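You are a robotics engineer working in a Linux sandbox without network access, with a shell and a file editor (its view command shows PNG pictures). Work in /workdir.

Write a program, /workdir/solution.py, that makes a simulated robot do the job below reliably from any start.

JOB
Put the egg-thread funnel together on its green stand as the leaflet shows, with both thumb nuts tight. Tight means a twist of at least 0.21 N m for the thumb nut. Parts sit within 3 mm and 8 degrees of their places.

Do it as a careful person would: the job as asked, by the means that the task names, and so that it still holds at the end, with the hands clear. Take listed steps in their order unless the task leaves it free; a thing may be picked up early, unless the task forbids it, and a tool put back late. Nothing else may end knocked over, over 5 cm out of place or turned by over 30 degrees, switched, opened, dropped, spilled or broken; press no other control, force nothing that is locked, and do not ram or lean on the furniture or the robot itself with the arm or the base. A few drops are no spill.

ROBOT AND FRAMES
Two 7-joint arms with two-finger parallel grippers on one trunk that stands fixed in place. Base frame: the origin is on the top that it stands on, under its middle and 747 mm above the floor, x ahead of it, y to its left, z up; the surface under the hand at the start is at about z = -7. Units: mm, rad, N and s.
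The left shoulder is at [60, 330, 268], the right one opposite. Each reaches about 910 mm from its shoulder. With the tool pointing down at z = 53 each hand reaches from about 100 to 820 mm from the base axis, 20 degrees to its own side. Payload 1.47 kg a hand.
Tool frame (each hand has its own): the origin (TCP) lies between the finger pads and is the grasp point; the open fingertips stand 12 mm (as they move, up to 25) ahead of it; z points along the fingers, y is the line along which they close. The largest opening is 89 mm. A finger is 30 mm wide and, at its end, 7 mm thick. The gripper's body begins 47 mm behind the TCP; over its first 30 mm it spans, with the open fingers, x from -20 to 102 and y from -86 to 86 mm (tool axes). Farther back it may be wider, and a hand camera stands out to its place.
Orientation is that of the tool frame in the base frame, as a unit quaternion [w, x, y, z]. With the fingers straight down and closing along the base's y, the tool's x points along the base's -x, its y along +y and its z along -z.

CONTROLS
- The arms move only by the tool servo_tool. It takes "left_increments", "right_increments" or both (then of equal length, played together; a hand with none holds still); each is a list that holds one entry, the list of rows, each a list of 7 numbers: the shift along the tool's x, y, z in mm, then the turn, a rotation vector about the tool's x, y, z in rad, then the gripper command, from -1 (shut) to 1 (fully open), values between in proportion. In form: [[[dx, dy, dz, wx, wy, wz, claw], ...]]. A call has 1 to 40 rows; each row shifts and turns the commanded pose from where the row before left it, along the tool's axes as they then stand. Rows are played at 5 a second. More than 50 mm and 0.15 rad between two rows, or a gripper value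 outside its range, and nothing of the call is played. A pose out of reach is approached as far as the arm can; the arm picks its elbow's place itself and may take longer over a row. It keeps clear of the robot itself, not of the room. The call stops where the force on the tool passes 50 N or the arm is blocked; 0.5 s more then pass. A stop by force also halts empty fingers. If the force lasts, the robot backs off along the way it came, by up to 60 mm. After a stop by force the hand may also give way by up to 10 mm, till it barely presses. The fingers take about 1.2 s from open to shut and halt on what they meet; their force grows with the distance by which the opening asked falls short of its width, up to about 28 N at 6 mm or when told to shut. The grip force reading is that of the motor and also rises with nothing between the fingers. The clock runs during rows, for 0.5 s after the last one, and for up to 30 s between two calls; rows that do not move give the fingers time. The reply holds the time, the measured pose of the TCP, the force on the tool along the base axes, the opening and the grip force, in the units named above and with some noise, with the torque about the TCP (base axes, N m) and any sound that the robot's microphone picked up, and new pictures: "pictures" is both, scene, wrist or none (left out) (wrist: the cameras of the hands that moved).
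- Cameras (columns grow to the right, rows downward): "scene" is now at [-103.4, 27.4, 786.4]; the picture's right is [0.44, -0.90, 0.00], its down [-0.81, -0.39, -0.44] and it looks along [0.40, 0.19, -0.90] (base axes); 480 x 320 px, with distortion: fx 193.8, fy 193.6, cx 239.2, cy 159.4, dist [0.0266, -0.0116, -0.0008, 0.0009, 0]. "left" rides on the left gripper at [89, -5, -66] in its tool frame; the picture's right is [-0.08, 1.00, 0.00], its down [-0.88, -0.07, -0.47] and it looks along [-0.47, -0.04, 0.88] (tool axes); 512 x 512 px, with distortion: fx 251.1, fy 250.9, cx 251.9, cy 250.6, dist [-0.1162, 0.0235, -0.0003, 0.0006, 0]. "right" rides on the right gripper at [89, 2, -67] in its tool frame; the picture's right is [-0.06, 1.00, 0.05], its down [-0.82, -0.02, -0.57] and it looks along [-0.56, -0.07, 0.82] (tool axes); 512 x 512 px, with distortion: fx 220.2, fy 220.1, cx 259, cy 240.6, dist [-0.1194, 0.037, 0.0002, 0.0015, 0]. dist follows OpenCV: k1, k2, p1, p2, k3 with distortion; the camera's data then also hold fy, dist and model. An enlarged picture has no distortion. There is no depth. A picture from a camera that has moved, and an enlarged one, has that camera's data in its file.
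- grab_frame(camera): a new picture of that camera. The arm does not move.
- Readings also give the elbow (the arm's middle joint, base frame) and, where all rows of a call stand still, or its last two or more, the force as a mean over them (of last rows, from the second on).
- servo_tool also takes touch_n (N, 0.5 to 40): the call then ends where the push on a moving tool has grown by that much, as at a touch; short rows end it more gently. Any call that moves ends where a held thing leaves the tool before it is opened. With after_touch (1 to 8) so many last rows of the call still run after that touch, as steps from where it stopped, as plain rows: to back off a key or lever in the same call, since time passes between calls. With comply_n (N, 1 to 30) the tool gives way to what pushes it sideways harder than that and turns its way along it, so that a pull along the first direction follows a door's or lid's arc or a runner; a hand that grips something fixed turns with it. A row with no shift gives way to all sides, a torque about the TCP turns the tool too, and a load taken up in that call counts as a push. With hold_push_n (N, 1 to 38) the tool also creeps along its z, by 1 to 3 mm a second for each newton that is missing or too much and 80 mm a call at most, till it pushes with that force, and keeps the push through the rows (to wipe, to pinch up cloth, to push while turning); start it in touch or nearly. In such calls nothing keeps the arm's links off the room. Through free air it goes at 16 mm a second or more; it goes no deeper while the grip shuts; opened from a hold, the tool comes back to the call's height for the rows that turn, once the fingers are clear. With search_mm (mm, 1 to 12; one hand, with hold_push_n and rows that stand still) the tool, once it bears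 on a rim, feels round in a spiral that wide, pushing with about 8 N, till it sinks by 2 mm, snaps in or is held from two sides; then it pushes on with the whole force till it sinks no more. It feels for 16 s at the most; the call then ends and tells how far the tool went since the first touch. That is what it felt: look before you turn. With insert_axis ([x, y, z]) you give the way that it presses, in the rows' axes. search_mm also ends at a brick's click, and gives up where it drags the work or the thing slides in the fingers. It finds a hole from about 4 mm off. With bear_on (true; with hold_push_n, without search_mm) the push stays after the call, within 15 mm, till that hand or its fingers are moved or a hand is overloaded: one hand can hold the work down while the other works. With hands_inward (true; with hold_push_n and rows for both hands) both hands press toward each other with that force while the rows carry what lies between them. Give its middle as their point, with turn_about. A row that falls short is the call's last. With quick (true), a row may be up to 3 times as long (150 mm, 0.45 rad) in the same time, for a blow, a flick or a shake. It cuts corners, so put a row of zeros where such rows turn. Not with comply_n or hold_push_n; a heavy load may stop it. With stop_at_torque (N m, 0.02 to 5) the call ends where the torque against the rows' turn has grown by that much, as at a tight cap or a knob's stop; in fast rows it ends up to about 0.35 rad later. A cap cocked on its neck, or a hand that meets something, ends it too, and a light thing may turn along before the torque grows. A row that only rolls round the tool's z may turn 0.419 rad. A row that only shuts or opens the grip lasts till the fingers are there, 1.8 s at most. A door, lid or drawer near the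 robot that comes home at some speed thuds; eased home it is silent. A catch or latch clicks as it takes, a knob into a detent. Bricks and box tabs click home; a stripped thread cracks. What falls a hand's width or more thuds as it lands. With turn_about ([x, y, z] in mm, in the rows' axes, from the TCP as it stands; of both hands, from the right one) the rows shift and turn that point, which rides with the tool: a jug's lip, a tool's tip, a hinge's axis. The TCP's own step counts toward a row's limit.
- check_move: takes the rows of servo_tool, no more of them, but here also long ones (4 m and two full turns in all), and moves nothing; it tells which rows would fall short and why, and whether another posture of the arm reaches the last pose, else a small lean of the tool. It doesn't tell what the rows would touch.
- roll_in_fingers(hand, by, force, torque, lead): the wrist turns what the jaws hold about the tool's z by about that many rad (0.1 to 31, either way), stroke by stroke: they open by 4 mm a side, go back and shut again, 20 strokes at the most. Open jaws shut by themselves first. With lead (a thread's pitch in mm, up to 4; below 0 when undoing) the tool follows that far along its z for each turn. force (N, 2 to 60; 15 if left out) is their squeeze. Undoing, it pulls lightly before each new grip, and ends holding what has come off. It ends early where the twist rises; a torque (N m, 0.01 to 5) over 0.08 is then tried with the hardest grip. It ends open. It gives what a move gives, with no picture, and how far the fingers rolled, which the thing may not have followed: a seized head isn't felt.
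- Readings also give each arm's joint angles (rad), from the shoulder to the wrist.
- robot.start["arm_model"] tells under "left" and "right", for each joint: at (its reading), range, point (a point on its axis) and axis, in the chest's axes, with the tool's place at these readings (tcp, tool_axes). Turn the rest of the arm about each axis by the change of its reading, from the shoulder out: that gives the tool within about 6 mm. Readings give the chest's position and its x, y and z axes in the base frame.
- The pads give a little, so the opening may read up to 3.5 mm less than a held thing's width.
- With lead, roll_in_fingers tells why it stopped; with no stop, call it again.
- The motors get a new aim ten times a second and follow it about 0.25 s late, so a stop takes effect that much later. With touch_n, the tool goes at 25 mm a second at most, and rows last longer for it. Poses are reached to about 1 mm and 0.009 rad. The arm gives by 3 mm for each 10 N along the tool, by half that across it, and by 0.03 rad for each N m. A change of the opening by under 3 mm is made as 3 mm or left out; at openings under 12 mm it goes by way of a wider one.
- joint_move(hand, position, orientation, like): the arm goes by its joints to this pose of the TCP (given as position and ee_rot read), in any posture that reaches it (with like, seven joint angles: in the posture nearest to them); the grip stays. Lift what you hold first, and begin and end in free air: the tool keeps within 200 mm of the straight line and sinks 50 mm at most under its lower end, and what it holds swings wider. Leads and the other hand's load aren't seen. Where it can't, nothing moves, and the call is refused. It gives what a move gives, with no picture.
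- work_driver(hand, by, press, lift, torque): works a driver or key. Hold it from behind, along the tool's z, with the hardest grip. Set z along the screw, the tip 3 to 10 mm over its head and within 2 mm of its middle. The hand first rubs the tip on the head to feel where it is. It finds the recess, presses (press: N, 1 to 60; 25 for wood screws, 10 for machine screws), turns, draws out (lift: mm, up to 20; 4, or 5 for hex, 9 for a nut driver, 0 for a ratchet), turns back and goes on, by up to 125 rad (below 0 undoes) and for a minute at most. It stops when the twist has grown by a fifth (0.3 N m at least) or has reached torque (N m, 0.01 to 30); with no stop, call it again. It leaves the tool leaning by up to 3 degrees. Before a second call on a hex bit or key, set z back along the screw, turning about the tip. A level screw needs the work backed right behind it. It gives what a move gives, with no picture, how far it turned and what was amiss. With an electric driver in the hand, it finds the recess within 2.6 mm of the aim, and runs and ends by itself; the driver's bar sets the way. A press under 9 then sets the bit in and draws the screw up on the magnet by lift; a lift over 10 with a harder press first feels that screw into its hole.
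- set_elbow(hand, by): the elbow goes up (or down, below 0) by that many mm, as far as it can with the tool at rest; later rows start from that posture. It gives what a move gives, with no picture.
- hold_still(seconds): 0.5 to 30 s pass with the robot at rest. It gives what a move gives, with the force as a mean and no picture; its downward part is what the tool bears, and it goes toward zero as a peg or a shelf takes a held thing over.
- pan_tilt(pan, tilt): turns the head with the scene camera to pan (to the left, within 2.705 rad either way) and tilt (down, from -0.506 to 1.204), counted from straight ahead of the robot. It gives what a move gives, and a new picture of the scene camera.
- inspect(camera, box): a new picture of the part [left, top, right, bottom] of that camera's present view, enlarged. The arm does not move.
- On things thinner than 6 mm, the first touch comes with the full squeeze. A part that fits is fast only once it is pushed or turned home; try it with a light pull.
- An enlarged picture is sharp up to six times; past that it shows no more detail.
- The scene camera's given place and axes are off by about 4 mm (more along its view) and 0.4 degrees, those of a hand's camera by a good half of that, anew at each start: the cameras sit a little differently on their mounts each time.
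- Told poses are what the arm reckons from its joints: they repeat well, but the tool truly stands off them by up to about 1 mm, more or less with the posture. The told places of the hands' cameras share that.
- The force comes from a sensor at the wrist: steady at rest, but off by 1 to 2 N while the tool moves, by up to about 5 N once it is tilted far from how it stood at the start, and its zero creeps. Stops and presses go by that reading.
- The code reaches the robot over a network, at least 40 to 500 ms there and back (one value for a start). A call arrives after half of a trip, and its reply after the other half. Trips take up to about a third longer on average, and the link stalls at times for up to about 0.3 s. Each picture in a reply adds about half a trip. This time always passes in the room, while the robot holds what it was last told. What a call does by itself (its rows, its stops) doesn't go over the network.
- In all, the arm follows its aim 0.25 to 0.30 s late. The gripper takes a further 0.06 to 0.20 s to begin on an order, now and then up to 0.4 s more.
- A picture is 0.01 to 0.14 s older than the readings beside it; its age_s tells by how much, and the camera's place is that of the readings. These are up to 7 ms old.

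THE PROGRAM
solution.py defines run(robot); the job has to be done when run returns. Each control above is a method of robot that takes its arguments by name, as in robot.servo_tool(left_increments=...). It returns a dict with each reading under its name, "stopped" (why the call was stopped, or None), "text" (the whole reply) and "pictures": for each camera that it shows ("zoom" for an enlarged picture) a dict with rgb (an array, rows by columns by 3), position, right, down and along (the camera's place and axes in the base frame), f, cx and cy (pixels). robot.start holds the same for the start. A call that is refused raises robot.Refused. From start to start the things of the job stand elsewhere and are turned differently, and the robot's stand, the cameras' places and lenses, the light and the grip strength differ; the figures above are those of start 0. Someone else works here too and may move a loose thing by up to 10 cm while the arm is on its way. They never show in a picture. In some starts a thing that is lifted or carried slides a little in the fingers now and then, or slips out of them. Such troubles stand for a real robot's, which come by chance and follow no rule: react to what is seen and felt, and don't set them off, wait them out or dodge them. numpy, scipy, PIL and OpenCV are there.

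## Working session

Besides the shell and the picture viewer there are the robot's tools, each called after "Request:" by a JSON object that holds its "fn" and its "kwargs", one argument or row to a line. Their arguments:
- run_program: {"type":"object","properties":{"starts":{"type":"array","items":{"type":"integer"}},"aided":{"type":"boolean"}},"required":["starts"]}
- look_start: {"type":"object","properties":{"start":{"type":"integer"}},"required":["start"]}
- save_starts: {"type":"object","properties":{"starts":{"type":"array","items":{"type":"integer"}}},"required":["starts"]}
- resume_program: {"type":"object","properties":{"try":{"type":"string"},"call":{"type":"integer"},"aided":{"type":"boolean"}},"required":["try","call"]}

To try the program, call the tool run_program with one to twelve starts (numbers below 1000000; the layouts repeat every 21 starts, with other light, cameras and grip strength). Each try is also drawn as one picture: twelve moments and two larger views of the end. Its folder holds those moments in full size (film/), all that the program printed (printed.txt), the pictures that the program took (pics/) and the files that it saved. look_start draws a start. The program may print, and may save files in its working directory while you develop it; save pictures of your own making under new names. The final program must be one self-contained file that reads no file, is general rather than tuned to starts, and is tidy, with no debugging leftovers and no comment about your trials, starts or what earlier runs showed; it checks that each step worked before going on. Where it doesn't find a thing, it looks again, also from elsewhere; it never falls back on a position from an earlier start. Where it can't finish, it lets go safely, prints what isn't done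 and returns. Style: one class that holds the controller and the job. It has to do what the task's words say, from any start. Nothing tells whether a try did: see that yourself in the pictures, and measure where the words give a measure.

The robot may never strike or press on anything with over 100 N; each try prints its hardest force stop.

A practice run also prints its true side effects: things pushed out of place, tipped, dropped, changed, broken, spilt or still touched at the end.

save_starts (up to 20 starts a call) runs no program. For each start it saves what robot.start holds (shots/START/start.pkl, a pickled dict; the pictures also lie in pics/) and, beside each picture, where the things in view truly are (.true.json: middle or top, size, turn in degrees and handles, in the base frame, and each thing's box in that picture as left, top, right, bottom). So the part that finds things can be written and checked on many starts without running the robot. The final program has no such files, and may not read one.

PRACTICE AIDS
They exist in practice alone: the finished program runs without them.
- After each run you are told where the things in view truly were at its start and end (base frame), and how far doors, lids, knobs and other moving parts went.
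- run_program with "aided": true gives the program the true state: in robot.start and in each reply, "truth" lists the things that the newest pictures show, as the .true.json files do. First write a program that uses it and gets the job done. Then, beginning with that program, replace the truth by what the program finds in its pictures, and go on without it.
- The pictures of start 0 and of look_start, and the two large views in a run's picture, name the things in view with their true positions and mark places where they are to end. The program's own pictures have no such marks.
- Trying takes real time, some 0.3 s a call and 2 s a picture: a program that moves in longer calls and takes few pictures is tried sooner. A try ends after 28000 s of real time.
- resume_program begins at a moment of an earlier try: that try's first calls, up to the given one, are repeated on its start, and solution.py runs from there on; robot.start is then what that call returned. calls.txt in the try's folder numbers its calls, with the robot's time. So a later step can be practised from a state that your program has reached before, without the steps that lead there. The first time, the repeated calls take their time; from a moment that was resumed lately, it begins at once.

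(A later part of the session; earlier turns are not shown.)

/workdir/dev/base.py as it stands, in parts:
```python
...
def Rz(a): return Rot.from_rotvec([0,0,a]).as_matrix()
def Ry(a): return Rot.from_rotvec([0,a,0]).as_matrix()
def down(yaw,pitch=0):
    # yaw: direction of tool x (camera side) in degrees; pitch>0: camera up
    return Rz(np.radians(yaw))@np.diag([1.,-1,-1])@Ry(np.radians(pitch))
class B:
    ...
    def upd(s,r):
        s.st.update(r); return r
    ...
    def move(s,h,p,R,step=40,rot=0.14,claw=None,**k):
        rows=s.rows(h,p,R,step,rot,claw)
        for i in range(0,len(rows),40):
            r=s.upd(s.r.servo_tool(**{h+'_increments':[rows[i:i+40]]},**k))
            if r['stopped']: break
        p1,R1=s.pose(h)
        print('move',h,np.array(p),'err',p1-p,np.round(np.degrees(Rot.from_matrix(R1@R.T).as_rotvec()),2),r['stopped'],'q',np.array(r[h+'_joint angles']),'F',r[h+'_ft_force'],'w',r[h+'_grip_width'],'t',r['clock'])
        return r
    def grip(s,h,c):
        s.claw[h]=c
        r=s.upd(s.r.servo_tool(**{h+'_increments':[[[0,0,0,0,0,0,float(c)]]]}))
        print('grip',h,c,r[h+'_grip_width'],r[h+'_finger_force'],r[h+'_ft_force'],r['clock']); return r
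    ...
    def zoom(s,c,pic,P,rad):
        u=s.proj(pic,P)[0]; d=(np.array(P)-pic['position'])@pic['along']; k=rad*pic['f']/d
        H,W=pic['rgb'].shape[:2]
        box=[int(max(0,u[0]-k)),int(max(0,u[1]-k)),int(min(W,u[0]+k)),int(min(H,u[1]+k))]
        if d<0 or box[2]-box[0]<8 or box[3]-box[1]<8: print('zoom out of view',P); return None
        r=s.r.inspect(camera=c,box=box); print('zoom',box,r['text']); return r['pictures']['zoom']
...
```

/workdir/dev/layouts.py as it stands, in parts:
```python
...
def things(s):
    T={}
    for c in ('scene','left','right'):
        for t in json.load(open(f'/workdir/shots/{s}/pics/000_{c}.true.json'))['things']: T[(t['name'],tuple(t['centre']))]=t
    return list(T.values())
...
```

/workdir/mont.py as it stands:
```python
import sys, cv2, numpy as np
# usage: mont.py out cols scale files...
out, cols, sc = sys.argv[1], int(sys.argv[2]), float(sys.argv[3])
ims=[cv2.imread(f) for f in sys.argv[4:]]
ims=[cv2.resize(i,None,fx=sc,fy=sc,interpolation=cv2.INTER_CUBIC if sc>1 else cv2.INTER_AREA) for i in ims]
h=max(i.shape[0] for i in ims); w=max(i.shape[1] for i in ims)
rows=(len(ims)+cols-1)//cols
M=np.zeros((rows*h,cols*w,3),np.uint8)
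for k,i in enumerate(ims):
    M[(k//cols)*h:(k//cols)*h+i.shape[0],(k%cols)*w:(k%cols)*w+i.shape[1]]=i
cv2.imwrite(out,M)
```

```bash
cd /workdir; cat dev/dims.py; cat dev/e3.py; cat dev/t2.py; cat shots/0/pics/000_scene.true.json | head -80; ls runs/008_start1 runs/008_start1/pics
```

```text
import sys; sys.path.insert(0,'/workdir/dev')
from util import load; from vis import *
np.set_printoptions(precision=2,suppress=True,linewidth=200)
R='/workdir/runs/'
def pics(*l):
    out=[]
    for run,cam,ids in l:
        for i in ids: out.append((cam,make_view(load(R+f'{run}_start1/pics/{i:03d}_zoom.png')),R+f'{run}_start1/pics/{i:03d}_zoom.png'))
    return out
def stand(d):
    s=[Band(d['L'],d['W'],5,d['b'],d['t']-d['c'],drawn='01'),Band(d['L'],d['W'],3,d['t']-d['c'],d['t'],grow=-d['c'],drawn='')]
    for x in (-d['p'],d['p']):
        s+=[disc(d['fd'],d['t'],d['fz'],x=x),disc(d['pd'],d['fz'],d['pz']-1,x=x),disc(d['pd'],d['pz']-1,d['pz'],x=x,grow=-1,drawn=''),disc(d['sd'],d['pz'],d['top']-1.2,x=x,drawn='s'),disc(d['sd'],d['top']-1.2,d['top'],x=x,grow=-1.2,drawn='1')]
    for x,y in ((d['px'],d['py']),(-d['px'],d['py']),(d['px'],-d['py']),(-d['px'],-d['py']),(d['ex'],0),(-d['ex'],0)):
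        s+=[disc(6,d['t'],d['pin']-4,x=x,y=y,drawn='s'),disc(6,d['pin']-4,d['pin'],x=x,y=y,grow=-1.6,drawn='1')]
    return s
def strip(d,t): return [Band(244,56,d['r'],0,t)]+[disc(d['hd'],-1e-3,t+1e-3,x=x,hollow=True) for x in (-d['hx'],d['hx'])]
def plate(d): return strip(d,8)+[disc(d['sd'],-1e-3,8.001,x=k*d['pitch'],hollow=True) for k in range(-2,3)]
def gasket(d): return strip(d,4)+[Band(d['wl'],d['ww'],0,-1e-3,4.001,hollow=True)]
def funnel(d): return strip(d,d['t'])+[Band(d['bl'],d['bw'],3,d['t'],60),Band(d['wl'],d['ww'],0,-1e-3,60.001,hollow=True)]
def pan(d): return [Band(150,54,d['r'],0,26),Band(d['wl'],d['ww'],0,2.5,26.001,hollow=True,drawn='1')]
def sieve(d): return [Band(d['bl'],d['bw'],3,0,d['z'],drawn='0'),Band(130,50,d['r'],d['z'],36),Band(d['wl'],d['ww'],0,2,36.001,hollow=True,drawn='1')]
def lid(d): return [Band(113,33,2,0,d['z0'],drawn=''),Band(130,50,d['r'],d['z0'],d['z1']),disc(d['kd'],d['z1'],d['kz'],drawn='s'),disc(d['kd'],d['kz'],32,grow=-d['kg'])]
def nut(d): return [disc(d['cd'],0,d['cz'],drawn='0s'),disc(d['kd'],d['cz'],18.5),disc(d['kd'],18.5,20,grow=-1.5,drawn='')]
def spout(d): return [disc(d['td'],0,d['z1'],grow=(d['sd']-d['td'])/2,drawn='0s'),disc(d['sd'],d['z1'],d['z2'],drawn='s'),disc(16,d['z2'],41),disc(d['id'],d['z2']+2,41.001,hollow=True,drawn='1')]
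def P(x,y,z,yaw,tilt=0): return pose((x,y,z),(0,0,np.radians(yaw)))@pose(turn=(0,np.radians(tilt),0))
O=[('stand',stand,dict(L=270,W=109,b=3,t=15,c=3,p=106,fd=32,fz=18,pd=20,pz=94.5,sd=8,top=118,px=55,py=31,ex=79,pin=23),P(266,102,-4,-98),pics(('004','left',[3,4,5,8]),('008','left',[24,32,36]),('007','left',[33,35,36]))),
('plate',plate,dict(r=14,hd=8.8,hx=106,sd=9.3,pitch=23),P(207,446,14,91),pics(('004','left',[13,14,15]),('008','left',[47]))),
('gasket',gasket,dict(r=14,hd=8.8,hx=106,wl=120,ww=40),P(318,419,14,98),pics(('004','left',[13,14]),('008','left',[51,47]))),
('funnel',funnel,dict(r=14,hd=8.8,hx=106,wl=120,ww=40,t=3,bl=125,bw=45),P(473,347,-4,98),pics(('004','left',[19]),('008','left',[54]))),
('pan',pan,dict(r=4,wl=145,ww=49),P(277,-186,-4,89),pics(('004','right',[23,25]))),
('sieve',sieve,dict(r=4,bl=118,bw=38,z=26,wl=114,ww=34),P(351,-98,-4,91),pics(('004','right',[24,23]),('008','left',[32]))),
('lid',lid,dict(r=4,z0=8,z1=10,kd=18,kz=29,kg=2.5),P(348,-252,-4,77),pics(('004','right',[25,23]),('007','right',[50]))),
('nut',nut,dict(cd=18,cz=5,kd=29),P(252,-298,-4,0),pics(('007','right',[49,56]))),
('spout',spout,dict(td=3.5,sd=8.6,z1=21,z2=29,id=11),P(438,-293,1,137,79)@pose((0,0,-20.5)),pics(('004','right',[30,25]))),
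]
def run():
    cams={'left':np.array([-1.67,1.72,-.13,0,-.0012,.0024]),'right':np.array([.54,-.67,-.42,-.001,-.0017,.0024])}
    x=[];sig=[];idx={}
    def add(n,v,s): idx[n]=slice(len(x),len(x)+len(v)); x.extend(v); sig.extend(s)
    for c in cams: add(c,cams[c],[2.5]*3+[0.004]*3)
    for n,f,d,T,V in O:
        add(n,[0]*6,[.6,.6,.3]+([.001,.001,.01] if n!='spout' else [.1,.02,.001])); add(n+'d',list(d.values()),[2]*len(d))
        for k,_ in enumerate(V): add((n,k),[0]*3,[.3]*3)
    x0=np.array(x,float); x=x0.copy(); sig=np.array(sig)
    def state(x,o,k):
        n,f,d,T,V=o; c,v,_=V[k]; p=x[idx[n]]
        v=dict(v); v['eye']=pose(x[idx[(n,k)]])@v['told']@pose(x[idx[c]][:3],x[idx[c]][3:])
        return v,f(dict(zip(d,x[idx[n+'d']]))),pose(p[:3])@T@pose(turn=p[3:])
    for mm in (1,1,1,.8,.8,.6,.6,.5,.5,.4,.3,.3,.25,.25,.2,.2):
        H=np.diag(1/sig**2); g=(x-x0)/sig**2; ims=[]
        for o in O:
            n,f,d,T0,V=o
            for k in range(len(V)):
                v,s,T=state(x,o,k); pts,tan,band=visible_edges(v,s,T)
                if len(pts)<5: continue
                px=np.median(local(v['eye'],placed(T,pts))[:,2])/v['fx']; sp=max(mm/px,.8)
                F=find_edges(v,placed(T,pts),tan@T[:3,:3].T,int(2.5*sp+1)); r,w=match(F,F[0],sp)
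                cols=np.r_[idx[V[k][0]],idx[n],idx[n+'d'],idx[(n,k)]]; J=np.zeros((len(pts),len(cols)))
                eye=local(T,v['eye'][:3,3])
                for j,cix in enumerate(cols):
                    x2=x.copy(); e=sig[cix]*.02; x2[cix]+=e; v2,s2,T2=state(x2,o,k); p2=pts.copy()
                    if idx[n+'d'].start<=cix<idx[n+'d'].stop:
                        for b,(b1,b2) in enumerate(zip(s,s2)):
                            m=band==b
                            if b1==b2 or not m.any(): continue
                            t=(pts[m,2]-b1.z0)/(b1.z1-b1.z0); q=pts[m].copy(); q[:,2]=b2.z0+t*(b2.z1-b2.z0)
                            side=lambda bb,qq:band_distance(bb._replace(z0=-1e3,z1=1e3,grow=0),qq)
                            nx=unit(np.c_[side(b1,q+[.01,0,0])-side(b1,q-[.01,0,0]),side(b1,q+[0,.01,0])-side(b1,q-[0,.01,0]),0*t])
                            q-=nx*((side(b2,q)-t*b2.grow)-(side(b1,q)-t*b1.grow))[:,None]; p2[m]=q
                    J[:,j]=dot(pixels(v2,placed(T2,p2))-F[0],F[1])/e
                ww=w/(sp**2+1)*0.3
                H[np.ix_(cols,cols)]+=J.T@(J*ww[:,None]); g[cols]+=J.T@(ww*r)
                im=cv2.imread(V[k][2])
                for u,a in zip(F[0],w): cv2.circle(im,(int(u[0]*16),int(u[1]*16)),14,(0,255,0) if a>.3 else (0,0,255),-1,cv2.LINE_AA,4)
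                ims.append(im)
        x=x-np.linalg.solve(H,g)
    for c in cams: print(c,x[idx[c]][:3],np.degrees(x[idx[c]][3:]))
    for n,f,d,T,V in O: print(n,x[idx[n]][:3],np.degrees(x[idx[n]][3:]),{k:round(float(v),2) for k,v in zip(d,x[idx[n+'d']])},[x[idx[(n,k)]].round(1).tolist() for k in range(len(V))])
    sel=[ims[i] for i in (0,4,7,8,9,11,18,20,22,24,30,31) if i<len(ims)]
    while len(sel)<12: sel.append(0*ims[0])
    cv2.imwrite('/tmp/a.png',np.vstack([np.hstack(sel[i:i+4]) for i in (0,4,8)]))
run()
import pickle
def run(robot):
    b=B(robot); log={}
    def fr(c):
        p=b.frame(c); log[len(log)]=(c,p,dict((k,v) for k,v in b.st.items() if k not in('pictures','truth'))); return p
    b.move('left',[450,213,400],down(180)); b.move('right',[550,-330,400],down(180))
    r=b.jm('left',[400,330,400],down(90)); print(r and r['text'])
    b.jm('right',[400,-330,400],down(-90))
    b.upd(robot.pan_tilt(pan=0.9,tilt=0.8)); fr('scene')
    b.upd(robot.pan_tilt(pan=-0.9,tilt=0.8)); fr('scene')
    b.jm('left',[400,400,400],down(90,-40)); fr('left')
    b.jm('right',[400,-330,200],down(0,0)); fr('left')
    b.jm('right',[400,-330,400],down(-90,-40)); b.jm('left',[400,330,300],down(0)); fr('right')
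    b.jm('right',[-150,-550,400],down(-135))
    b.jm('left',[360,100,300],down(0))
    b.jm('left',[360,100,160],down(0,0))
    p=b.frame('left'); b.zoom('left',p,[266,102,60],150); b.zoom('left',p,[280,201,60],70); b.zoom('left',p,[252,3,100],25);b.zoom('left',p,[252,3,5],45)
    b.jm('left',[360,100,250],down(0,0))
    b.jm('left',[266,102,200],down(82,0)); p=b.frame('left'); b.zoom('left',p,[266,102,30],150)
    b.jm('left',[266,102,200],down(-98,0)); p=b.frame('left'); b.zoom('left',p,[266,102,30],150)
    b.jm('left',[400,560,250],down(60,0))
    b.jm('left',[400,560,90],down(60,0))
    p=b.frame('left'); b.zoom('left',p,[270,440,10],130); b.zoom('left',p,[473,347,30],100); b.zoom('left',p,[614,-40,128],260)
    b.jm('left',[400,560,250],down(60,0))
    b.jm('left',[207,446,150],down(91,0)); p=b.frame('left'); b.zoom('left',p,[207,446,20],140)
    b.jm('left',[318,419,150],down(98,0)); p=b.frame('left'); b.zoom('left',p,[318,419,20],140)
    b.jm('left',[473,347,190],down(98,0)); p=b.frame('left'); b.zoom('left',p,[473,347,20],140)
    b.jm('left',[400,400,350],down(90,0))
    b.jm('left',[-150,550,400],down(135))
    b.upd(robot.pan_tilt(pan=0,tilt=1.1)); fr('scene')
    pickle.dump(log,open('e3.pkl','wb'))
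import sys; sys.path.insert(0,'/workdir/dev')
from util import *; from layouts import things
ims=[]
for s in (10,6,1,14,11,17):
    pic=load(f'/workdir/shots/{s}/pics/000_scene.png')
    res=3.5; X,Y=np.meshgrid(np.arange(1000,-500,-res),np.arange(1100,-1100,-res),indexing='ij')
    u,z=proj(pic,np.c_[X.ravel(),Y.ravel(),0*X.ravel()-5]); u=u.reshape(*X.shape,2).astype(np.float32)
    im=cv2.remap(pic['rgb'][:,:,::-1].copy(),u[...,0],u[...,1],cv2.INTER_LINEAR)
    for x in range(-400,1000,200):
        for y in range(-1000,1100,200): cv2.circle(im,(int((1100-y)/res),int((1000-x)/res)),2 if x or y else 5,(0,255,255),-1)
    cv2.putText(im,str(s),(5,25),0,1,(0,255,255),2); ims.append(im)
cv2.imwrite('/tmp/a.png',np.vstack([np.hstack(ims[:3]),np.hstack(ims[3:])]))
# mast
def tri(obs):
    A=np.zeros((3,3));b=np.zeros(3)
    for pic,uv in obs:
        d=ray(pic,uv)[0]; d/=np.linalg.norm(d); M=np.eye(3)-np.outer(d,d); A+=M; b+=M@pic['position']
    return np.linalg.solve(A,b)
ims=[]
for f in ('007_start1/pics/029_left','007_start1/pics/033_zoom','008_start1/pics/018_right','008_start1/pics/024_zoom','008_start1/pics/059_scene','004_start1/pics/007_left'):
    pic=load(f'/workdir/runs/{f}.png'); im=pic['rgb'][:,:,::-1].copy(); t=np.linspace(0,2*np.pi,40)
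    def dr(P,c):
        u,z=proj(pic,P)
        if z.min()>20 and np.abs(u).max()<700: cv2.polylines(im,[u.round().astype(np.int32)],True,c,1,cv2.LINE_AA)
    for zz in (0,60): dr(np.c_[50*np.cos(t),50*np.sin(t),0*t+zz],(0,255,255))
    for zz in (120,140): dr(np.array([[70,30,zz],[70,-30,zz],[-130,-30,zz],[-130,30,zz]]),(0,0,255))
    for zz in (200,300,400): dr(np.c_[-40+20*np.cos(t),20*np.sin(t),0*t+zz],(0,255,0))
    M=np.zeros((512,512,3),np.uint8); M[:im.shape[0],:im.shape[1]]=im; ims.append(M)
cv2.imwrite('/tmp/b.png',np.vstack([np.hstack(ims[:3]),np.hstack(ims[3:])]))
{"time_s": 0.0, "things": [{"name": "drip pan", "centre": [485.0, 44.0, 6.0], "size": [150.0, 54.0, 26.0], "yaw": 91.0, "tilt": 0, "foot_top_z": [-7.0, 19.0], "box": [272, 121, 307, 143]}, {"name": "spout plate", "centre": [120.0, 567.0, 15.0], "size": [244.0, 56.0, 8.0], "yaw": 67.0, "tilt": 0, "foot_top_z": [11.0, 19.0], "box": [137, 130, 164, 171]}, {"name": "gasket", "centre": [198.0, 524.0, 13.0], "size": [244.0, 56.0, 4.0], "yaw": 60.0, "tilt": 0, "foot_top_z": [11.0, 15.0]}, {"name": "copper funnel", "centre": [352.0, 483.0, 23.0], "size": [244.0, 56.0, 60.0], "yaw": -101.0, "tilt": 0, "foot_top_z": [-7.0, 53.0], "box": [204, 115, 219, 135]}, {"name": "brass spout", "centre": [178.0, -290.0, -2.0], "size": [16.0, 16.0, 41.0], "yaw": -12.0, "tilt": 79, "foot_top_z": [-15.0, 12.0], "box": [340, 220, 351, 228]}, {"name": "brass spout", "centre": [360.0, 169.0, -2.0], "size": [16.0, 16.0, 41.0], "yaw": -36.0, "tilt": 79, "foot_top_z": [-15.0, 12.0]}, {"name": "brass spout", "centre": [171.0, 258.0, -2.0], "size": [16.0, 16.0, 41.0], "yaw": -179.0, "tilt": 79, "foot_top_z": [-15.0, 12.0]}, {"name": "brass spout", "centre": [132.0, -88.0, -2.0], "size": [16.0, 16.0, 41.0], "yaw": 157.0, "tilt": 79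, "foot_top_z": [-15.0, 12.0], "box": [286, 206, 294, 215]}, {"name": "brass spout", "centre": [290.0, -239.0, -2.0], "size": [16.0, 16.0, 41.0], "yaw": 72.0, "tilt": 79, "foot_top_z": [-15.0, 12.0], "box": [335, 188, 343, 196]}, {"name": "yolk sieve", "centre": [320.0, -44.0, 11.0], "size": [130.0, 50.0, 36.0], "yaw": 102.0, "tilt": 0, "foot_top_z": [-7.0, 29.0], "box": [281, 157, 313, 175]}, {"name": "funnel lid", "centre": [450.0, -125.0, 9.0], "size": [130.0, 50.0, 32.0], "yaw": 7.0, "tilt": 0, "foot_top_z": [-7.0, 25.0], "box": [314, 139, 329, 165]}, {"name": "thumb nut", "centre": [192.0, -197.0, 3.0], "size": [30.0, 30.0, 20.0], "yaw": 90.0, "tilt": 0, "foot_top_z": [-7.0, 13.0], "box": [318, 205, 327, 213]}, {"name": "thumb nut", "centre": [50.0, -90.0, 3.0], "size": [30.0, 30.0, 20.0], "yaw": -33.0, "tilt": 0, "foot_top_z": [-7.0, 13.0], "box": [281, 226, 290, 235]}, {"name": "leaflet", "centre": [638.0, 264.0, 125.0], "size": [420.0, 193.0, 265.0], "yaw": -86.0, "tilt": 0, "foot_top_z": [-7.0, 258.0], "box": [217, 32, 318, 122]}, {"name": "plate rest", "centre": [159.0, 537.0, 2.0], "size": [162.0, 140.0, 18.0], "yaw": -112.0, "tilt": 0, "foot_top_z": [-7.0, 11.0]}, {"name": "spout rack", "centre": [171.0, -2.0, 11.0], "size": [192.0, 52.0, 36.0], "yaw": -65.0, "tilt": 0, "foot_top_z": [-7.0, 29.0], "box": [251, 184, 300, 201]}]}runs/008_start1:
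calls.txt
e3.pkl
film
film.png
pics
printed.txt
solution.py

runs/008_start1/pics:
000_left.json
000_left.png
000_right.json
000_right.png
000_scene.json
000_scene.png
007_scene.json
007_scene.png
008_scene.json
008_scene.png
009_scene.json
009_scene.png
010_scene.json
010_scene.png
012_left.json
012_left.png
014_left.json
014_left.png
018_right.json
018_right.png
023_left.json
023_left.png
024_zoom.json
024_zoom.png
025_zoom.json
025_zoom.png
026_zoom.json
026_zoom.png
027_zoom.json
027_zoom.png
031_left.json
031_left.png
032_zoom.json
032_zoom.png
035_left.json
035_left.png
036_zoom.json
036_zoom.png
040_left.json
040_left.png
041_zoom.json
041_zoom.png
042_zoom.json
042_zoom.png
043_zoom.json
043_zoom.png
046_left.json
046_left.png
047_zoom.json
047_zoom.png
050_left.json
050_left.png
051_zoom.json
051_zoom.png
053_left.json
053_left.png
054_zoom.json
054_zoom.png
058_scene.json
058_scene.png
059_scene.json
059_scene.png
```

View /workdir/start0/pics/000_scene.png

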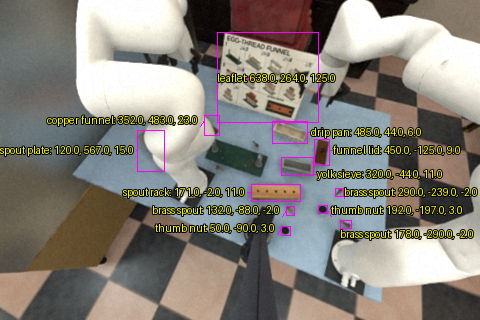

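```bash
cd /workdir; ls runs/004_start1/pics | grep png | tr '\n' ' '; python mont.py /tmp/a.png 4 0.9 runs/004_start1/pics/0{03,13,19,23,24,25,30}_zoom.png runs/008_start1/pics/043_zoom.png; python - <<'E'
import sys; sys.path.insert(0,'dev')
from layouts import things
for s in (1,2,5):
    print(s)
    for t in things(s): print('  ',t['name'],t['centre'],t['yaw'],t['tilt'])
E
```

```text
000_left.png 000_right.png 000_scene.png 002_left.png 003_zoom.png 004_zoom.png 005_zoom.png 007_left.png 008_zoom.png 012_left.png 013_zoom.png 014_zoom.png 015_zoom.png 018_left.png 019_zoom.png 022_right.png 023_zoom.png 024_zoom.png 025_zoom.png 026_zoom.png 029_right.png 030_zoom.png 032_right.png 034_right.png 1
   drip pan [277.0, -186.0, 9.0] -91.0 0
   spout plate [207.0, 446.0, 18.0] 91.0 0
   gasket [318.0, 419.0, 16.0] 98.0 0
   copper funnel [473.0, 347.0, 26.0] -82.0 0
   brass spout [376.0, 142.0, 1.0] -24.0 79
   brass spout [448.0, -43.0, 1.0] 125.0 79
   brass spout [421.0, 135.0, 1.0] -20.0 79
   brass spout [438.0, -293.0, 1.0] -135.0 79
   brass spout [171.0, -200.0, 21.0] 96.0 10
   yolk sieve [351.0, -98.0, 14.0] -89.0 0
   funnel lid [348.0, -252.0, 12.0] -103.0 0
   thumb nut [252.0, -298.0, 6.0] -120.0 0
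   thumb nut [180.0, -331.0, 6.0] -28.0 0
   funnel stand [266.0, 102.0, 55.0] -98.0 0
   leaflet [614.0, -40.0, 128.0] -103.0 0
   plate rest [271.0, 426.0, 5.0] -96.0 0
2
   drip pan [423.0, 29.0, 10.0] 101.0 0
   spout plate [237.0, 509.0, 19.0] 64.0 0
   gasket [339.0, 480.0, 17.0] 78.0 0
   copper funnel [487.0, 457.0, 27.0] -64.0 0
   brass spout [514.0, 261.0, 2.0] 1.0 79
   brass spout [403.0, 152.0, 2.0] -170.0 79
   brass spout [186.0, -246.0, 2.0] 169.0 79
   brass spout [115.0, -174.0, 2.0] 85.0 79
   brass spout [482.0, -64.0, 2.0] 119.0 79
   yolk sieve [448.0, -221.0, 15.0] -142.0 0
   funnel lid [346.0, -45.0, 13.0] 79.0 0
   thumb nut [221.0, -259.0, 7.0] -122.0 0
   thumb nut [142.0, 92.0, 7.0] 168.0 0
   funnel stand [304.0, 198.0, 56.0] -96.0 0
   spout rack [213.0, -107.0, 15.0] -45.0 0
   plate rest [300.0, 489.0, 6.0] -105.0 0
5
   drip pan [352.0, -204.0, 4.0] 78.0 0
   gasket [215.0, 526.0, 11.0] 91.0 0
   copper funnel [409.0, 485.0, 21.0] -78.0 0
   brass spout [376.0, 251.0, -3.0] 117.0 79
   brass spout [527.0, -64.0, -3.0] -47.0 79
   brass spout [138.0, 133.0, -3.0] -54.0 79
   brass spout [375.0, 209.0, -3.0] 89.0 79
   brass spout [536.0, 22.0, -3.0] -142.0 79
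   yolk sieve [405.0, 30.0, 9.0] -66.0 0
   funnel lid [334.0, -5.0, 7.0] 105.0 0
   thumb nut [127.0, -38.0, 1.0] -134.0 0
   thumb nut [419.0, 161.0, 1.0] -73.0 0
   leaflet [630.0, 312.0, 124.0] -83.0 0
   spout rack [248.0, -38.0, 9.0] -86.0 0
   funnel stand [263.0, 229.0, 50.0] -86.0 0
   plate rest [173.0, 524.0, 0.0] -84.0 0
```

View /tmp/a.png

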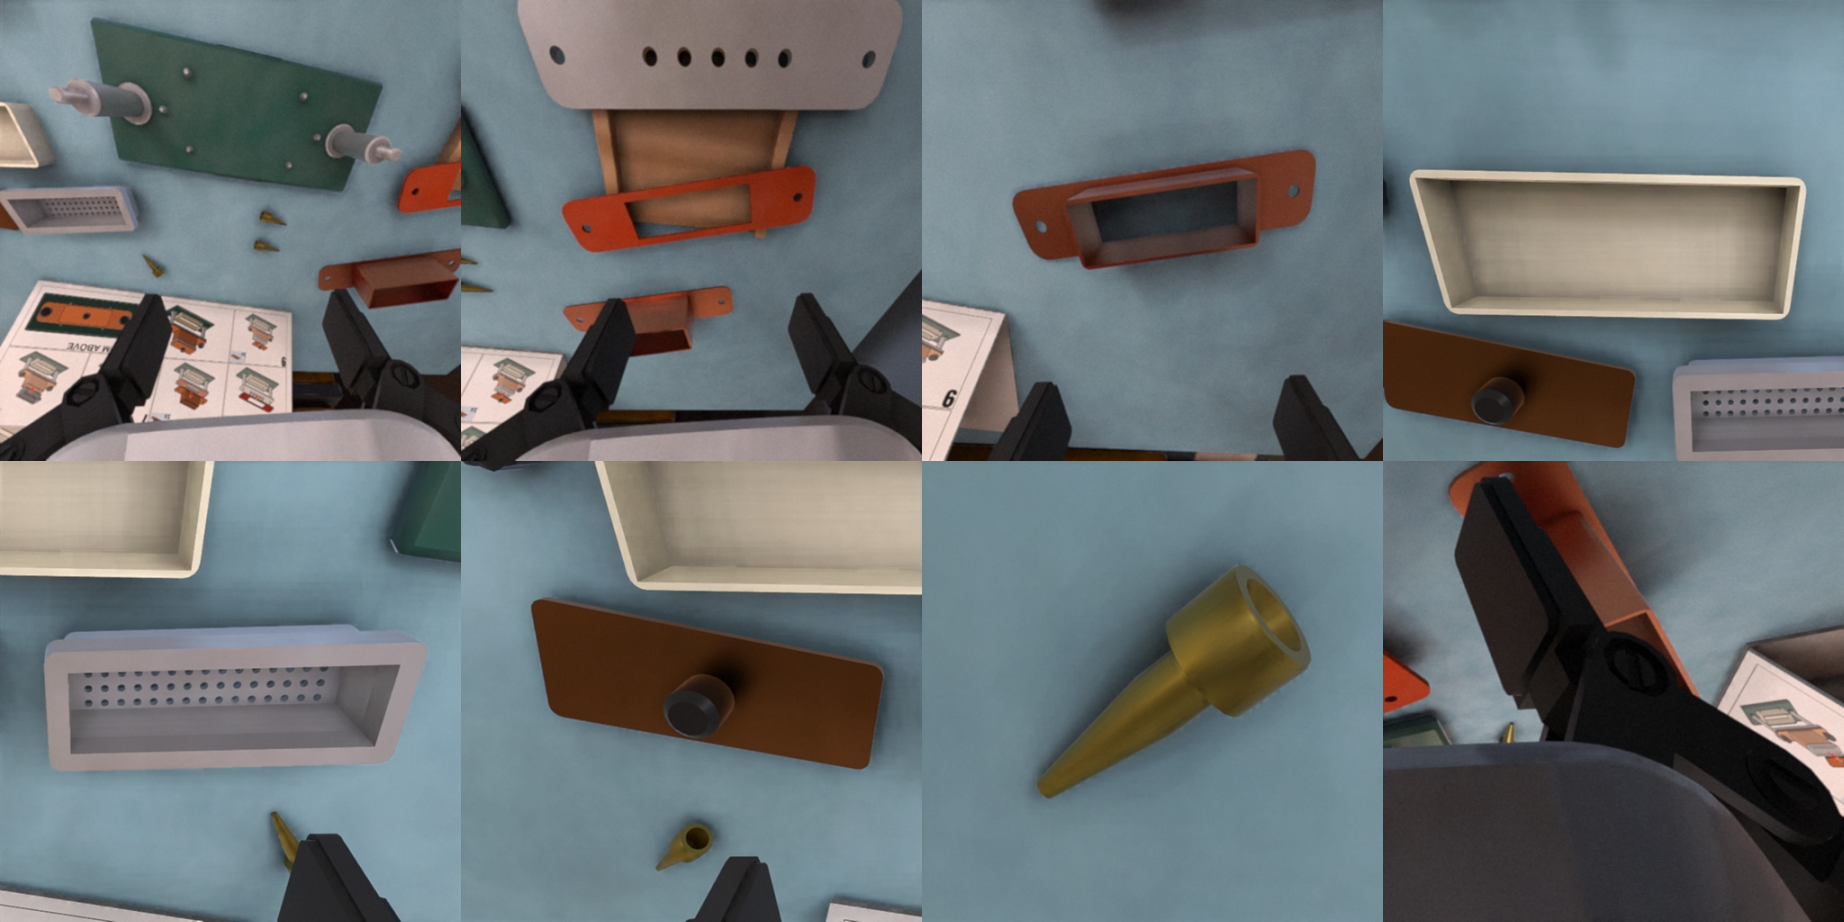

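```bash
cd /workdir; time python dev/dims.py; cat runs/008_start1/printed.txt | head -30
```

```text
left [-1.74  1.67 -0.06] [ 0.02 -0.05  0.13]
right [ 0.6  -0.68 -0.47] [-0.04 -0.07  0.16]
stand [-0.14  0.02  0.04] [-0.    0.01  0.11] {'L': 270.0, 'W': 109.98, 'b': 4.5, 't': 15.14, 'c': 6.67, 'p': 105.98, 'fd': 31.84, 'fz': 18.52, 'pd': 19.85, 'pz': 94.35, 'sd': 8.11, 'top': 118.13, 'px': 55.0, 'py': 30.97, 'ex': 79.0, 'pin': 22.61} [[-0.0, 0.2, 0.2], [-0.1, 0.0, -0.0], [-0.2, -0.1, 0.0], [-0.1, -0.1, -0.1], [0.1, -0.0, -0.1], [0.5, 0.0, -0.2], [0.1, 0.2, -0.1], [-0.0, -0.1, 0.1], [-0.0, -0.1, 0.0], [-0.1, -0.1, 0.1]]
plate [-0.57 -0.03  0.18] [-0.    0.   -0.29] {'r': 14.75, 'hd': 8.92, 'hx': 105.93, 'sd': 9.29, 'pitch': 23.01} [[0.1, 0.1, 0.0], [0.1, -0.1, -0.1], [0.0, -0.1, -0.0], [-0.1, 0.2, -0.1]]
gasket [-0.33 -0.07 -0.32] [ 0.   -0.01  0.24] {'r': 15.11, 'hd': 8.59, 'hx': 106.19, 'wl': 119.7, 'ww': 39.92} [[0.2, 0.0, 0.3], [0.1, -0.2, 0.0], [-0.1, 0.0, 0.1], [-0.1, 0.2, -0.1]]
funnel [ 0.13  0.78 -0.07] [ 0.    0.01 -0.33] {'r': 14.48, 'hd': 9.19, 'hx': 106.07, 'wl': 119.8, 'ww': 39.85, 't': 1.72, 'bl': 125.03, 'bw': 44.73} [[-0.2, -0.1, 0.1], [0.1, -0.1, -0.0]]
pan [0.12 0.11 0.18] [-0.   -0.   -0.33] {'r': 5.15, 'wl': 144.68, 'ww': 48.41} [[0.0, -0.0, -0.2], [-0.1, 0.0, -0.0]]
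sieve [0.33 0.15 0.18] [-0.    0.    0.37] {'r': 5.12, 'bl': 116.35, 'bw': 35.79, 'z': 24.81, 'wl': 113.67, 'ww': 33.83} [[-0.1, -0.1, -0.1], [-0.1, 0.0, -0.1], [0.1, 0.0, -0.0]]
lid [-0.22 -0.35 -0.14] [0.02 0.02 0.19] {'r': 5.2, 'z0': 9.83, 'z1': 9.84, 'kd': 20.06, 'kz': 29.01, 'kg': 3.06} [[-0.1, -0.0, 0.0], [0.0, 0.1, 0.1], [0.1, 0.1, 0.0]]
nut [ 0.15 -0.33 -0.14] [ 0.01  0.01 -0.  ] {'cd': 17.71, 'cz': 7.21, 'kd': 30.2} [[0.0, 0.0, 0.1], [-0.1, 0.0, 0.1]]
spout [-0.75 -1.22 -0.06] [5.2  0.51 0.  ] {'td': 3.22, 'sd': 8.9, 'z1': 20.97, 'z2': 29.94, 'id': 10.95} [[0.2, 0.1, 0.2], [0.0, 0.2, -0.1]]
move left [450 213 400] err [0.1 0.2 0.1] [0.   0.   0.11] None q [ 1.68 -0.54 -0.99  1.75 -0.45  1.7  -2.44] F [-0.1, -0.1, 0.0] w 88.8 t 1.4
move right [ 550 -330  400] err [-0.4 -0.6 -0.3] [ 0.    0.   -0.11] None q [-1.14  0.7   1.8   1.41 -0.71  1.84 -2.64] F [0.1, -0.1, -0.2] w 88.8 t 2.8
jm left [400. 330. 400.] [ 0.   -0.43 -0.    1.96 -0.    1.61  1.57] dq [-0. -0.  0.  0. -0. -0. -0.] dp [-0.   0.  -0.4] None sim 5.2 real 2.9
clock: 8.0
left_position: [400.0, 330.0, 399.6]
left_ee_rot: [0.0, 0.708, 0.706, 0.001]
left_ft_force: [-0.1, -0.1, 0.1]
left_wrist_torque: [0.01, 0.0, 0.0]
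left_grip_width: 88.8
left_finger_force: 0.0
left_joint angles: [0.003, -0.435, -0.002, 1.967, -0.003, 1.607, 1.571]
left_elbow: [-16.1, 329.8, 556.1]
right_position: [549.6, -330.1, 399.8]
right_ee_rot: [0.0, 0.0, 1.0, 0.0]
right_ft_force: [0.0, 0.0, 0.0]
right_wrist_torque: [0.0, 0.02, 0.0]
right_grip_width: 88.8
right_finger_force: 0.1
right_joint angles: [-1.138, 0.705, 1.798, 1.408, -0.716, 1.84, -2.642]
right_elbow: [181.9, -473.1, 499.1]
chest position: [0.0, 0.0, 268.0]
chest axes: [[1.0, 0.0, 0.0], [0.0, 1.0, 0.0], [0.0, 0.0, 1.0]]
head pan, tilt: [0.183, 1.066]
jm right [ 400. -330.  400.] [ 0.   -0.43 -0.    1.96 -0.    1.61  1.57] dq [-0.03 -0.    0.02  0.    0.01 -0.   -0.01] dp [-0.3 -0.2 -0.2] None sim 5.5 real 3.2
jm left [400. 400. 400.] [-0.69 -0.21  0.05  1.86  0.59  1.89  1.01] dq [-0. -0.  0.  0. -0. -0. -0.] dp [ 0.3 -0.1  0.1] None sim 1.7 real 1.0
jm right [ 400. -330.  200.] [-0.03 -0.41  0.03  2.53  0.01  1.03 -0.01] dq [ 0.01  0.   -0.01 -0.   -0.01  0.    0.  ] dp [ 0.4 -0.7 -0.2] None sim 2.8 real 1.6
jm right [ 400. -330.  400.] [-0.41 -0.33 -0.04  1.99  0.62  1.78  1.16] dq [ 0.02  0.   -0.02 -0.   -0.   -0.    0.  ] dp [ 0.4 -0.2  0.4] None sim 2.2 real 1.3
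jm left [400. 330. 300.] [-0.03 -0.47  0.03  2.28  0.01  1.33 -0.01] dq [ 0. -0. -0.  0.  0. -0. -0.] dp [-0.  -0.2 -0.3] None sim 2.0 real 1.4
jm right [-150. -550.  400.] [-2.36 -0.55  0.02  2.05  0.01  1.64  0.01] dq [ 0.08 -0.   -0.05 -0.   -0.03  0.    0.03] dp [0.1 0.4 0.6] None sim 3.1 real 1.8
jm left [360. 100. 300.] [ 0.65 -0.34  0.01  2.18  0.    1.31  0.65] dq [-0.03 -0.    0.03  0.    0.01 -0.01 -0.01] dp [ 0.7  0.7 -0.7] None sim 2.3 real 1.4
real	0m13.073s
user	0m12.810s
sys	0m0.262s
```

```bash
cd /workdir; cat > dev/e4.py <<'E'
import pickle
def H(p,R):
    T=np.eye(4); T[:3,:3]=R; T[:3,3]=p; return T
def run(robot):
    b=B(robot)
    def truth(r):
        for t in r.get('truth',[]) if isinstance(r.get('truth',[]),list) else r['truth']['things']: print('   ',t)
    def mv(h,T,**k): return b.move(h,T[:3,3],T[:3,:3],**k)
    def jm(h,T): return b.jm(h,T[:3,3],T[:3,:3])
    def up(T,z): return H([0,0,z],np.eye(3))@T
    def look(h,P,rad):
        r=robot.grab_frame(camera=h); p=r['pictures'][h]; b.zoom(h,p,P,rad); return r
    def carry(h,src,dst,G,op,rad=140,lift=170,over=35,touch=4):
        jm(h,up(src@G,lift)); b.grip(h,op); mv(h,up(src@G,40)); mv(h,src@G,step=10); mv(h,src@G); look(h,src[:3,3],rad)
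        b.grip(h,-1); b.upd(robot.hold_still(seconds=0.5)); print(b.st['text'])
        mv(h,up(src@G,30),step=10); mv(h,up(src@G,lift+60)); r=b.upd(robot.hold_still(seconds=0.5)); print('weight',r[h+'_ft_force'],r[h+'_wrist_torque'])
        jm(h,up(dst@G,130)); mv(h,up(dst@G,over)); mv(h,up(dst@G,over)); mv(h,up(dst@G,over)); look(h,dst[:3,3]+[0,0,over],rad)
        r=mv(h,up(dst@G,-2),step=3,touch_n=touch); print(r['text'])
        b.grip(h,op); mv(h,up(dst@G,130)); truth(look(h,dst[:3,3],150))
    P=lambda x,y,z,a: H([x,y,z],Rz(np.radians(a)))
    S=P(265.86,102.02,-4,82.11)
    b.move('left',[450,213,400],down(180)); b.move('right',[550,-330,400],down(180))
    b.jm('left',[400,480,350],down(90)); b.jm('right',[400,-330,350],down(90))
    carry('right',P(277.1,-185.9,-4,88.7),S@P(0,0,15,0),H([-10,0,30],down(0,8)),0.7)
    b.jm('right',[400,-330,350],down(90))
    carry('left',P(206.4,446,14,-89.3),S@P(0,0,95,180),H([0,0,17],down(0,0)),0.6)
    b.jm('left',[400,480,350],down(90))
    A=Rz(np.radians(137))@Ry(np.radians(79)); tip=np.array([438,-293,1])-20.5*A[:,2]+[-.75,-1.22,-.06]
    ax=A@Rot.from_rotvec(np.radians([5.2,.5,0])).as_matrix()[:,2]
    yaw=np.degrees(np.arctan2(-ax[1],-ax[0])); print('spout',tip,ax,yaw)
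    Rs=Rz(np.radians(yaw))@Ry(np.radians(-79)); sp=H(tip,Rs)
    R=down(yaw,48); head=tip+35.5*ax
    G=np.linalg.inv(sp)@H(head-R@np.array([9,0,19]),R)
    print(G)
    carry('right',sp,S@P(0,0,103-30,0),G,-0.2,rad=40,over=40,touch=2)
    b.jm('right',[400,-330,350],down(90))
E
(cat dev/base.py; sed '/^if __name__/,$d' dev/kin.py; cat dev/e4.py) > solution.py
```

```text
(no output)
```

Request:
{"fn": "run_program", "kwargs": {
  "starts": [1],
  "aided": true
}}

```text
start 1: the program ran to its end; ended at 103 s after 76 calls; force stops 1, the hardest at 52 N; side effects: none; picture: runs/009_start1/film.png
truly, at the start (base frame, mm): drip pan middle [277.0, -186.0, 9.0], turned -91.0 degrees; spout plate middle [207.0, 446.0, 18.0], turned 91.0 degrees; gasket middle [318.0, 419.0, 16.0], turned 98.0 degrees; copper funnel middle [473.0, 347.0, 26.0], turned -82.0 degrees; brass spout middle [376.0, 142.0, 1.0], turned -24.0 degrees; brass spout middle [448.0, -43.0, 1.0], turned 125.0 degrees; brass spout middle [421.0, 135.0, 1.0], turned -20.0 degrees; brass spout middle [438.0, -293.0, 1.0], turned -135.0 degrees; brass spout middle [171.0, -200.0, 21.0], turned 96.0 degrees; yolk sieve middle [351.0, -98.0, 14.0], turned -89.0 degrees; funnel lid middle [348.0, -252.0, 12.0], turned -103.0 degrees; thumb nut middle [252.0, -298.0, 6.0], turned -120.0 degrees; thumb nut middle [180.0, -331.0, 6.0], turned -28.0 degrees; funnel stand middle [266.0, 102.0, 55.0], turned -98.0 degrees; leaflet middle [614.0, -40.0, 128.0], turned -103.0 degrees; plate rest middle [271.0, 426.0, 5.0], turned -96.0 degrees
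truly, at the end (base frame, mm): drip pan middle [265.0, 103.0, 23.0], turned -98.0 degrees; spout plate middle [266.0, 102.0, 95.0], turned 82.0 degrees; gasket middle [318.0, 419.0, 16.0], turned 98.0 degrees; copper funnel middle [473.0, 347.0, 26.0], turned -82.0 degrees; brass spout middle [376.0, 142.0, 1.0], turned -24.0 degrees; brass spout middle [448.0, -43.0, 1.0], turned 125.0 degrees; brass spout middle [421.0, 135.0, 1.0], turned -20.0 degrees; brass spout middle [282.0, 107.0, 104.0], turned -144.0 degrees; brass spout middle [171.0, -200.0, 21.0], turned 96.0 degrees; yolk sieve middle [351.0, -98.0, 14.0], turned -89.0 degrees; funnel lid middle [348.0, -252.0, 12.0], turned -103.0 degrees; thumb nut middle [252.0, -298.0, 6.0], turned -120.0 degrees; thumb nut middle [180.0, -331.0, 6.0], turned -28.0 degrees; plate rest middle [271.0, 426.0, 5.0], turned -96.0 degrees; spout rack middle [141.0, -180.0, 14.0], turned -94.0 degrees
 100.3
zoom [78, 0, 422, 287] 1.35 times; it has an f, cx and cy of its own
    {'name': 'drip pan', 'centre': [265.0, 103.0, 23.0], 'size': [150.0, 54.0, 26.0], 'yaw': -98.0, 'tilt': 0, 'foot_top_z': [10.0, 36.0]}
    {'name': 'spout plate', 'centre': [266.0, 102.0, 95.0], 'size': [244.0, 56.0, 8.0], 'yaw': 82.0, 'tilt': 0, 'foot_top_z': [91.0, 99.0]}
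    {'name': 'gasket', 'centre': [318.0, 419.0, 16.0], 'size': [244.0, 56.0, 4.0], 'yaw': 98.0, 'tilt': 0, 'foot_top_z': [14.0, 18.0]}
    {'name': 'copper funnel', 'centre': [473.0, 347.0, 26.0], 'size': [244.0, 56.0, 60.0], 'yaw': -82.0, 'tilt': 0, 'foot_top_z': [-4.0, 56.0]}
    {'name': 'brass spout', 'centre': [376.0, 142.0, 1.0], 'size': [16.0, 16.0, 41.0], 'yaw': -24.0, 'tilt': 79, 'foot_top_z': [-12.0, 15.0]}
    {'name': 'brass spout', 'centre': [448.0, -43.0, 1.0], 'size': [16.0, 16.0, 41.0], 'yaw': 125.0, 'tilt': 79, 'foot_top_z': [-12.0, 15.0]}
    {'name': 'brass spout', 'centre': [421.0, 135.0, 1.0], 'size': [16.0, 16.0, 41.0], 'yaw': -20.0, 'tilt': 79, 'foot_top_z': [-12.0, 15.0]}
    {'name': 'brass spout', 'centre': [282.0, 107.0, 104.0], 'size': [16.0, 16.0, 41.0], 'yaw': -144.0, 'tilt': 79, 'foot_top_z': [91.0, 118.0]}
    {'name': 'brass spout', 'centre': [171.0, -200.0, 21.0], 'size': [16.0, 16.0, 41.0], 'yaw': 96.0, 'tilt': 10, 'foot_top_z': [0.0, 43.0]}
    {'name': 'yolk sieve', 'centre': [351.0, -98.0, 14.0], 'size': [130.0, 50.0, 36.0], 'yaw': -89.0, 'tilt': 0, 'foot_top_z': [-4.0, 32.0]}
    {'name': 'funnel lid', 'centre': [348.0, -252.0, 12.0], 'size': [130.0, 50.0, 32.0], 'yaw': -103.0, 'tilt': 0, 'foot_top_z': [-4.0, 28.0]}
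    {'name': 'thumb nut', 'centre': [252.0, -298.0, 6.0], 'size': [30.0, 30.0, 20.0], 'yaw': -120.0, 'tilt': 0, 'foot_top_z': [-4.0, 16.0]}
    {'name': 'thumb nut', 'centre': [180.0, -331.0, 6.0], 'size': [30.0, 30.0, 20.0], 'yaw': -28.0, 'tilt': 0, 'foot_top_z': [-4.0, 16.0]}
    {'name': 'funnel stand', 'centre': [266.0, 102.0, 55.0], 'size': [270.0, 110.0, 118.0], 'yaw': -98.0, 'tilt': 0, 'foot_top_z': [-4.0, 114.0]}
    {'name': 'plate rest', 'centre': [271.0, 426.0, 5.0], 'size': [162.0, 140.0, 18.0], 'yaw': -96.0, 'tilt': 0, 'foot_top_z': [-4.0, 14.0]}
    {'name': 'spout rack', 'centre': [141.0, -180.0, 14.0], 'size': [192.0, 52.0, 36.0], 'yaw': -94.0, 'tilt': 0, 'foot_top_z': [-4.0, 32.0]}
jm right [ 400. -330.  350.] [-0.   -0.47  0.    2.13  0.    1.47 -1.57] dq [ 0.02  0.   -0.02  0.   -0.01  0.    0.  ] dp [-0.5 -0.9 -0.4] None sim 2.5 real 1.4
```

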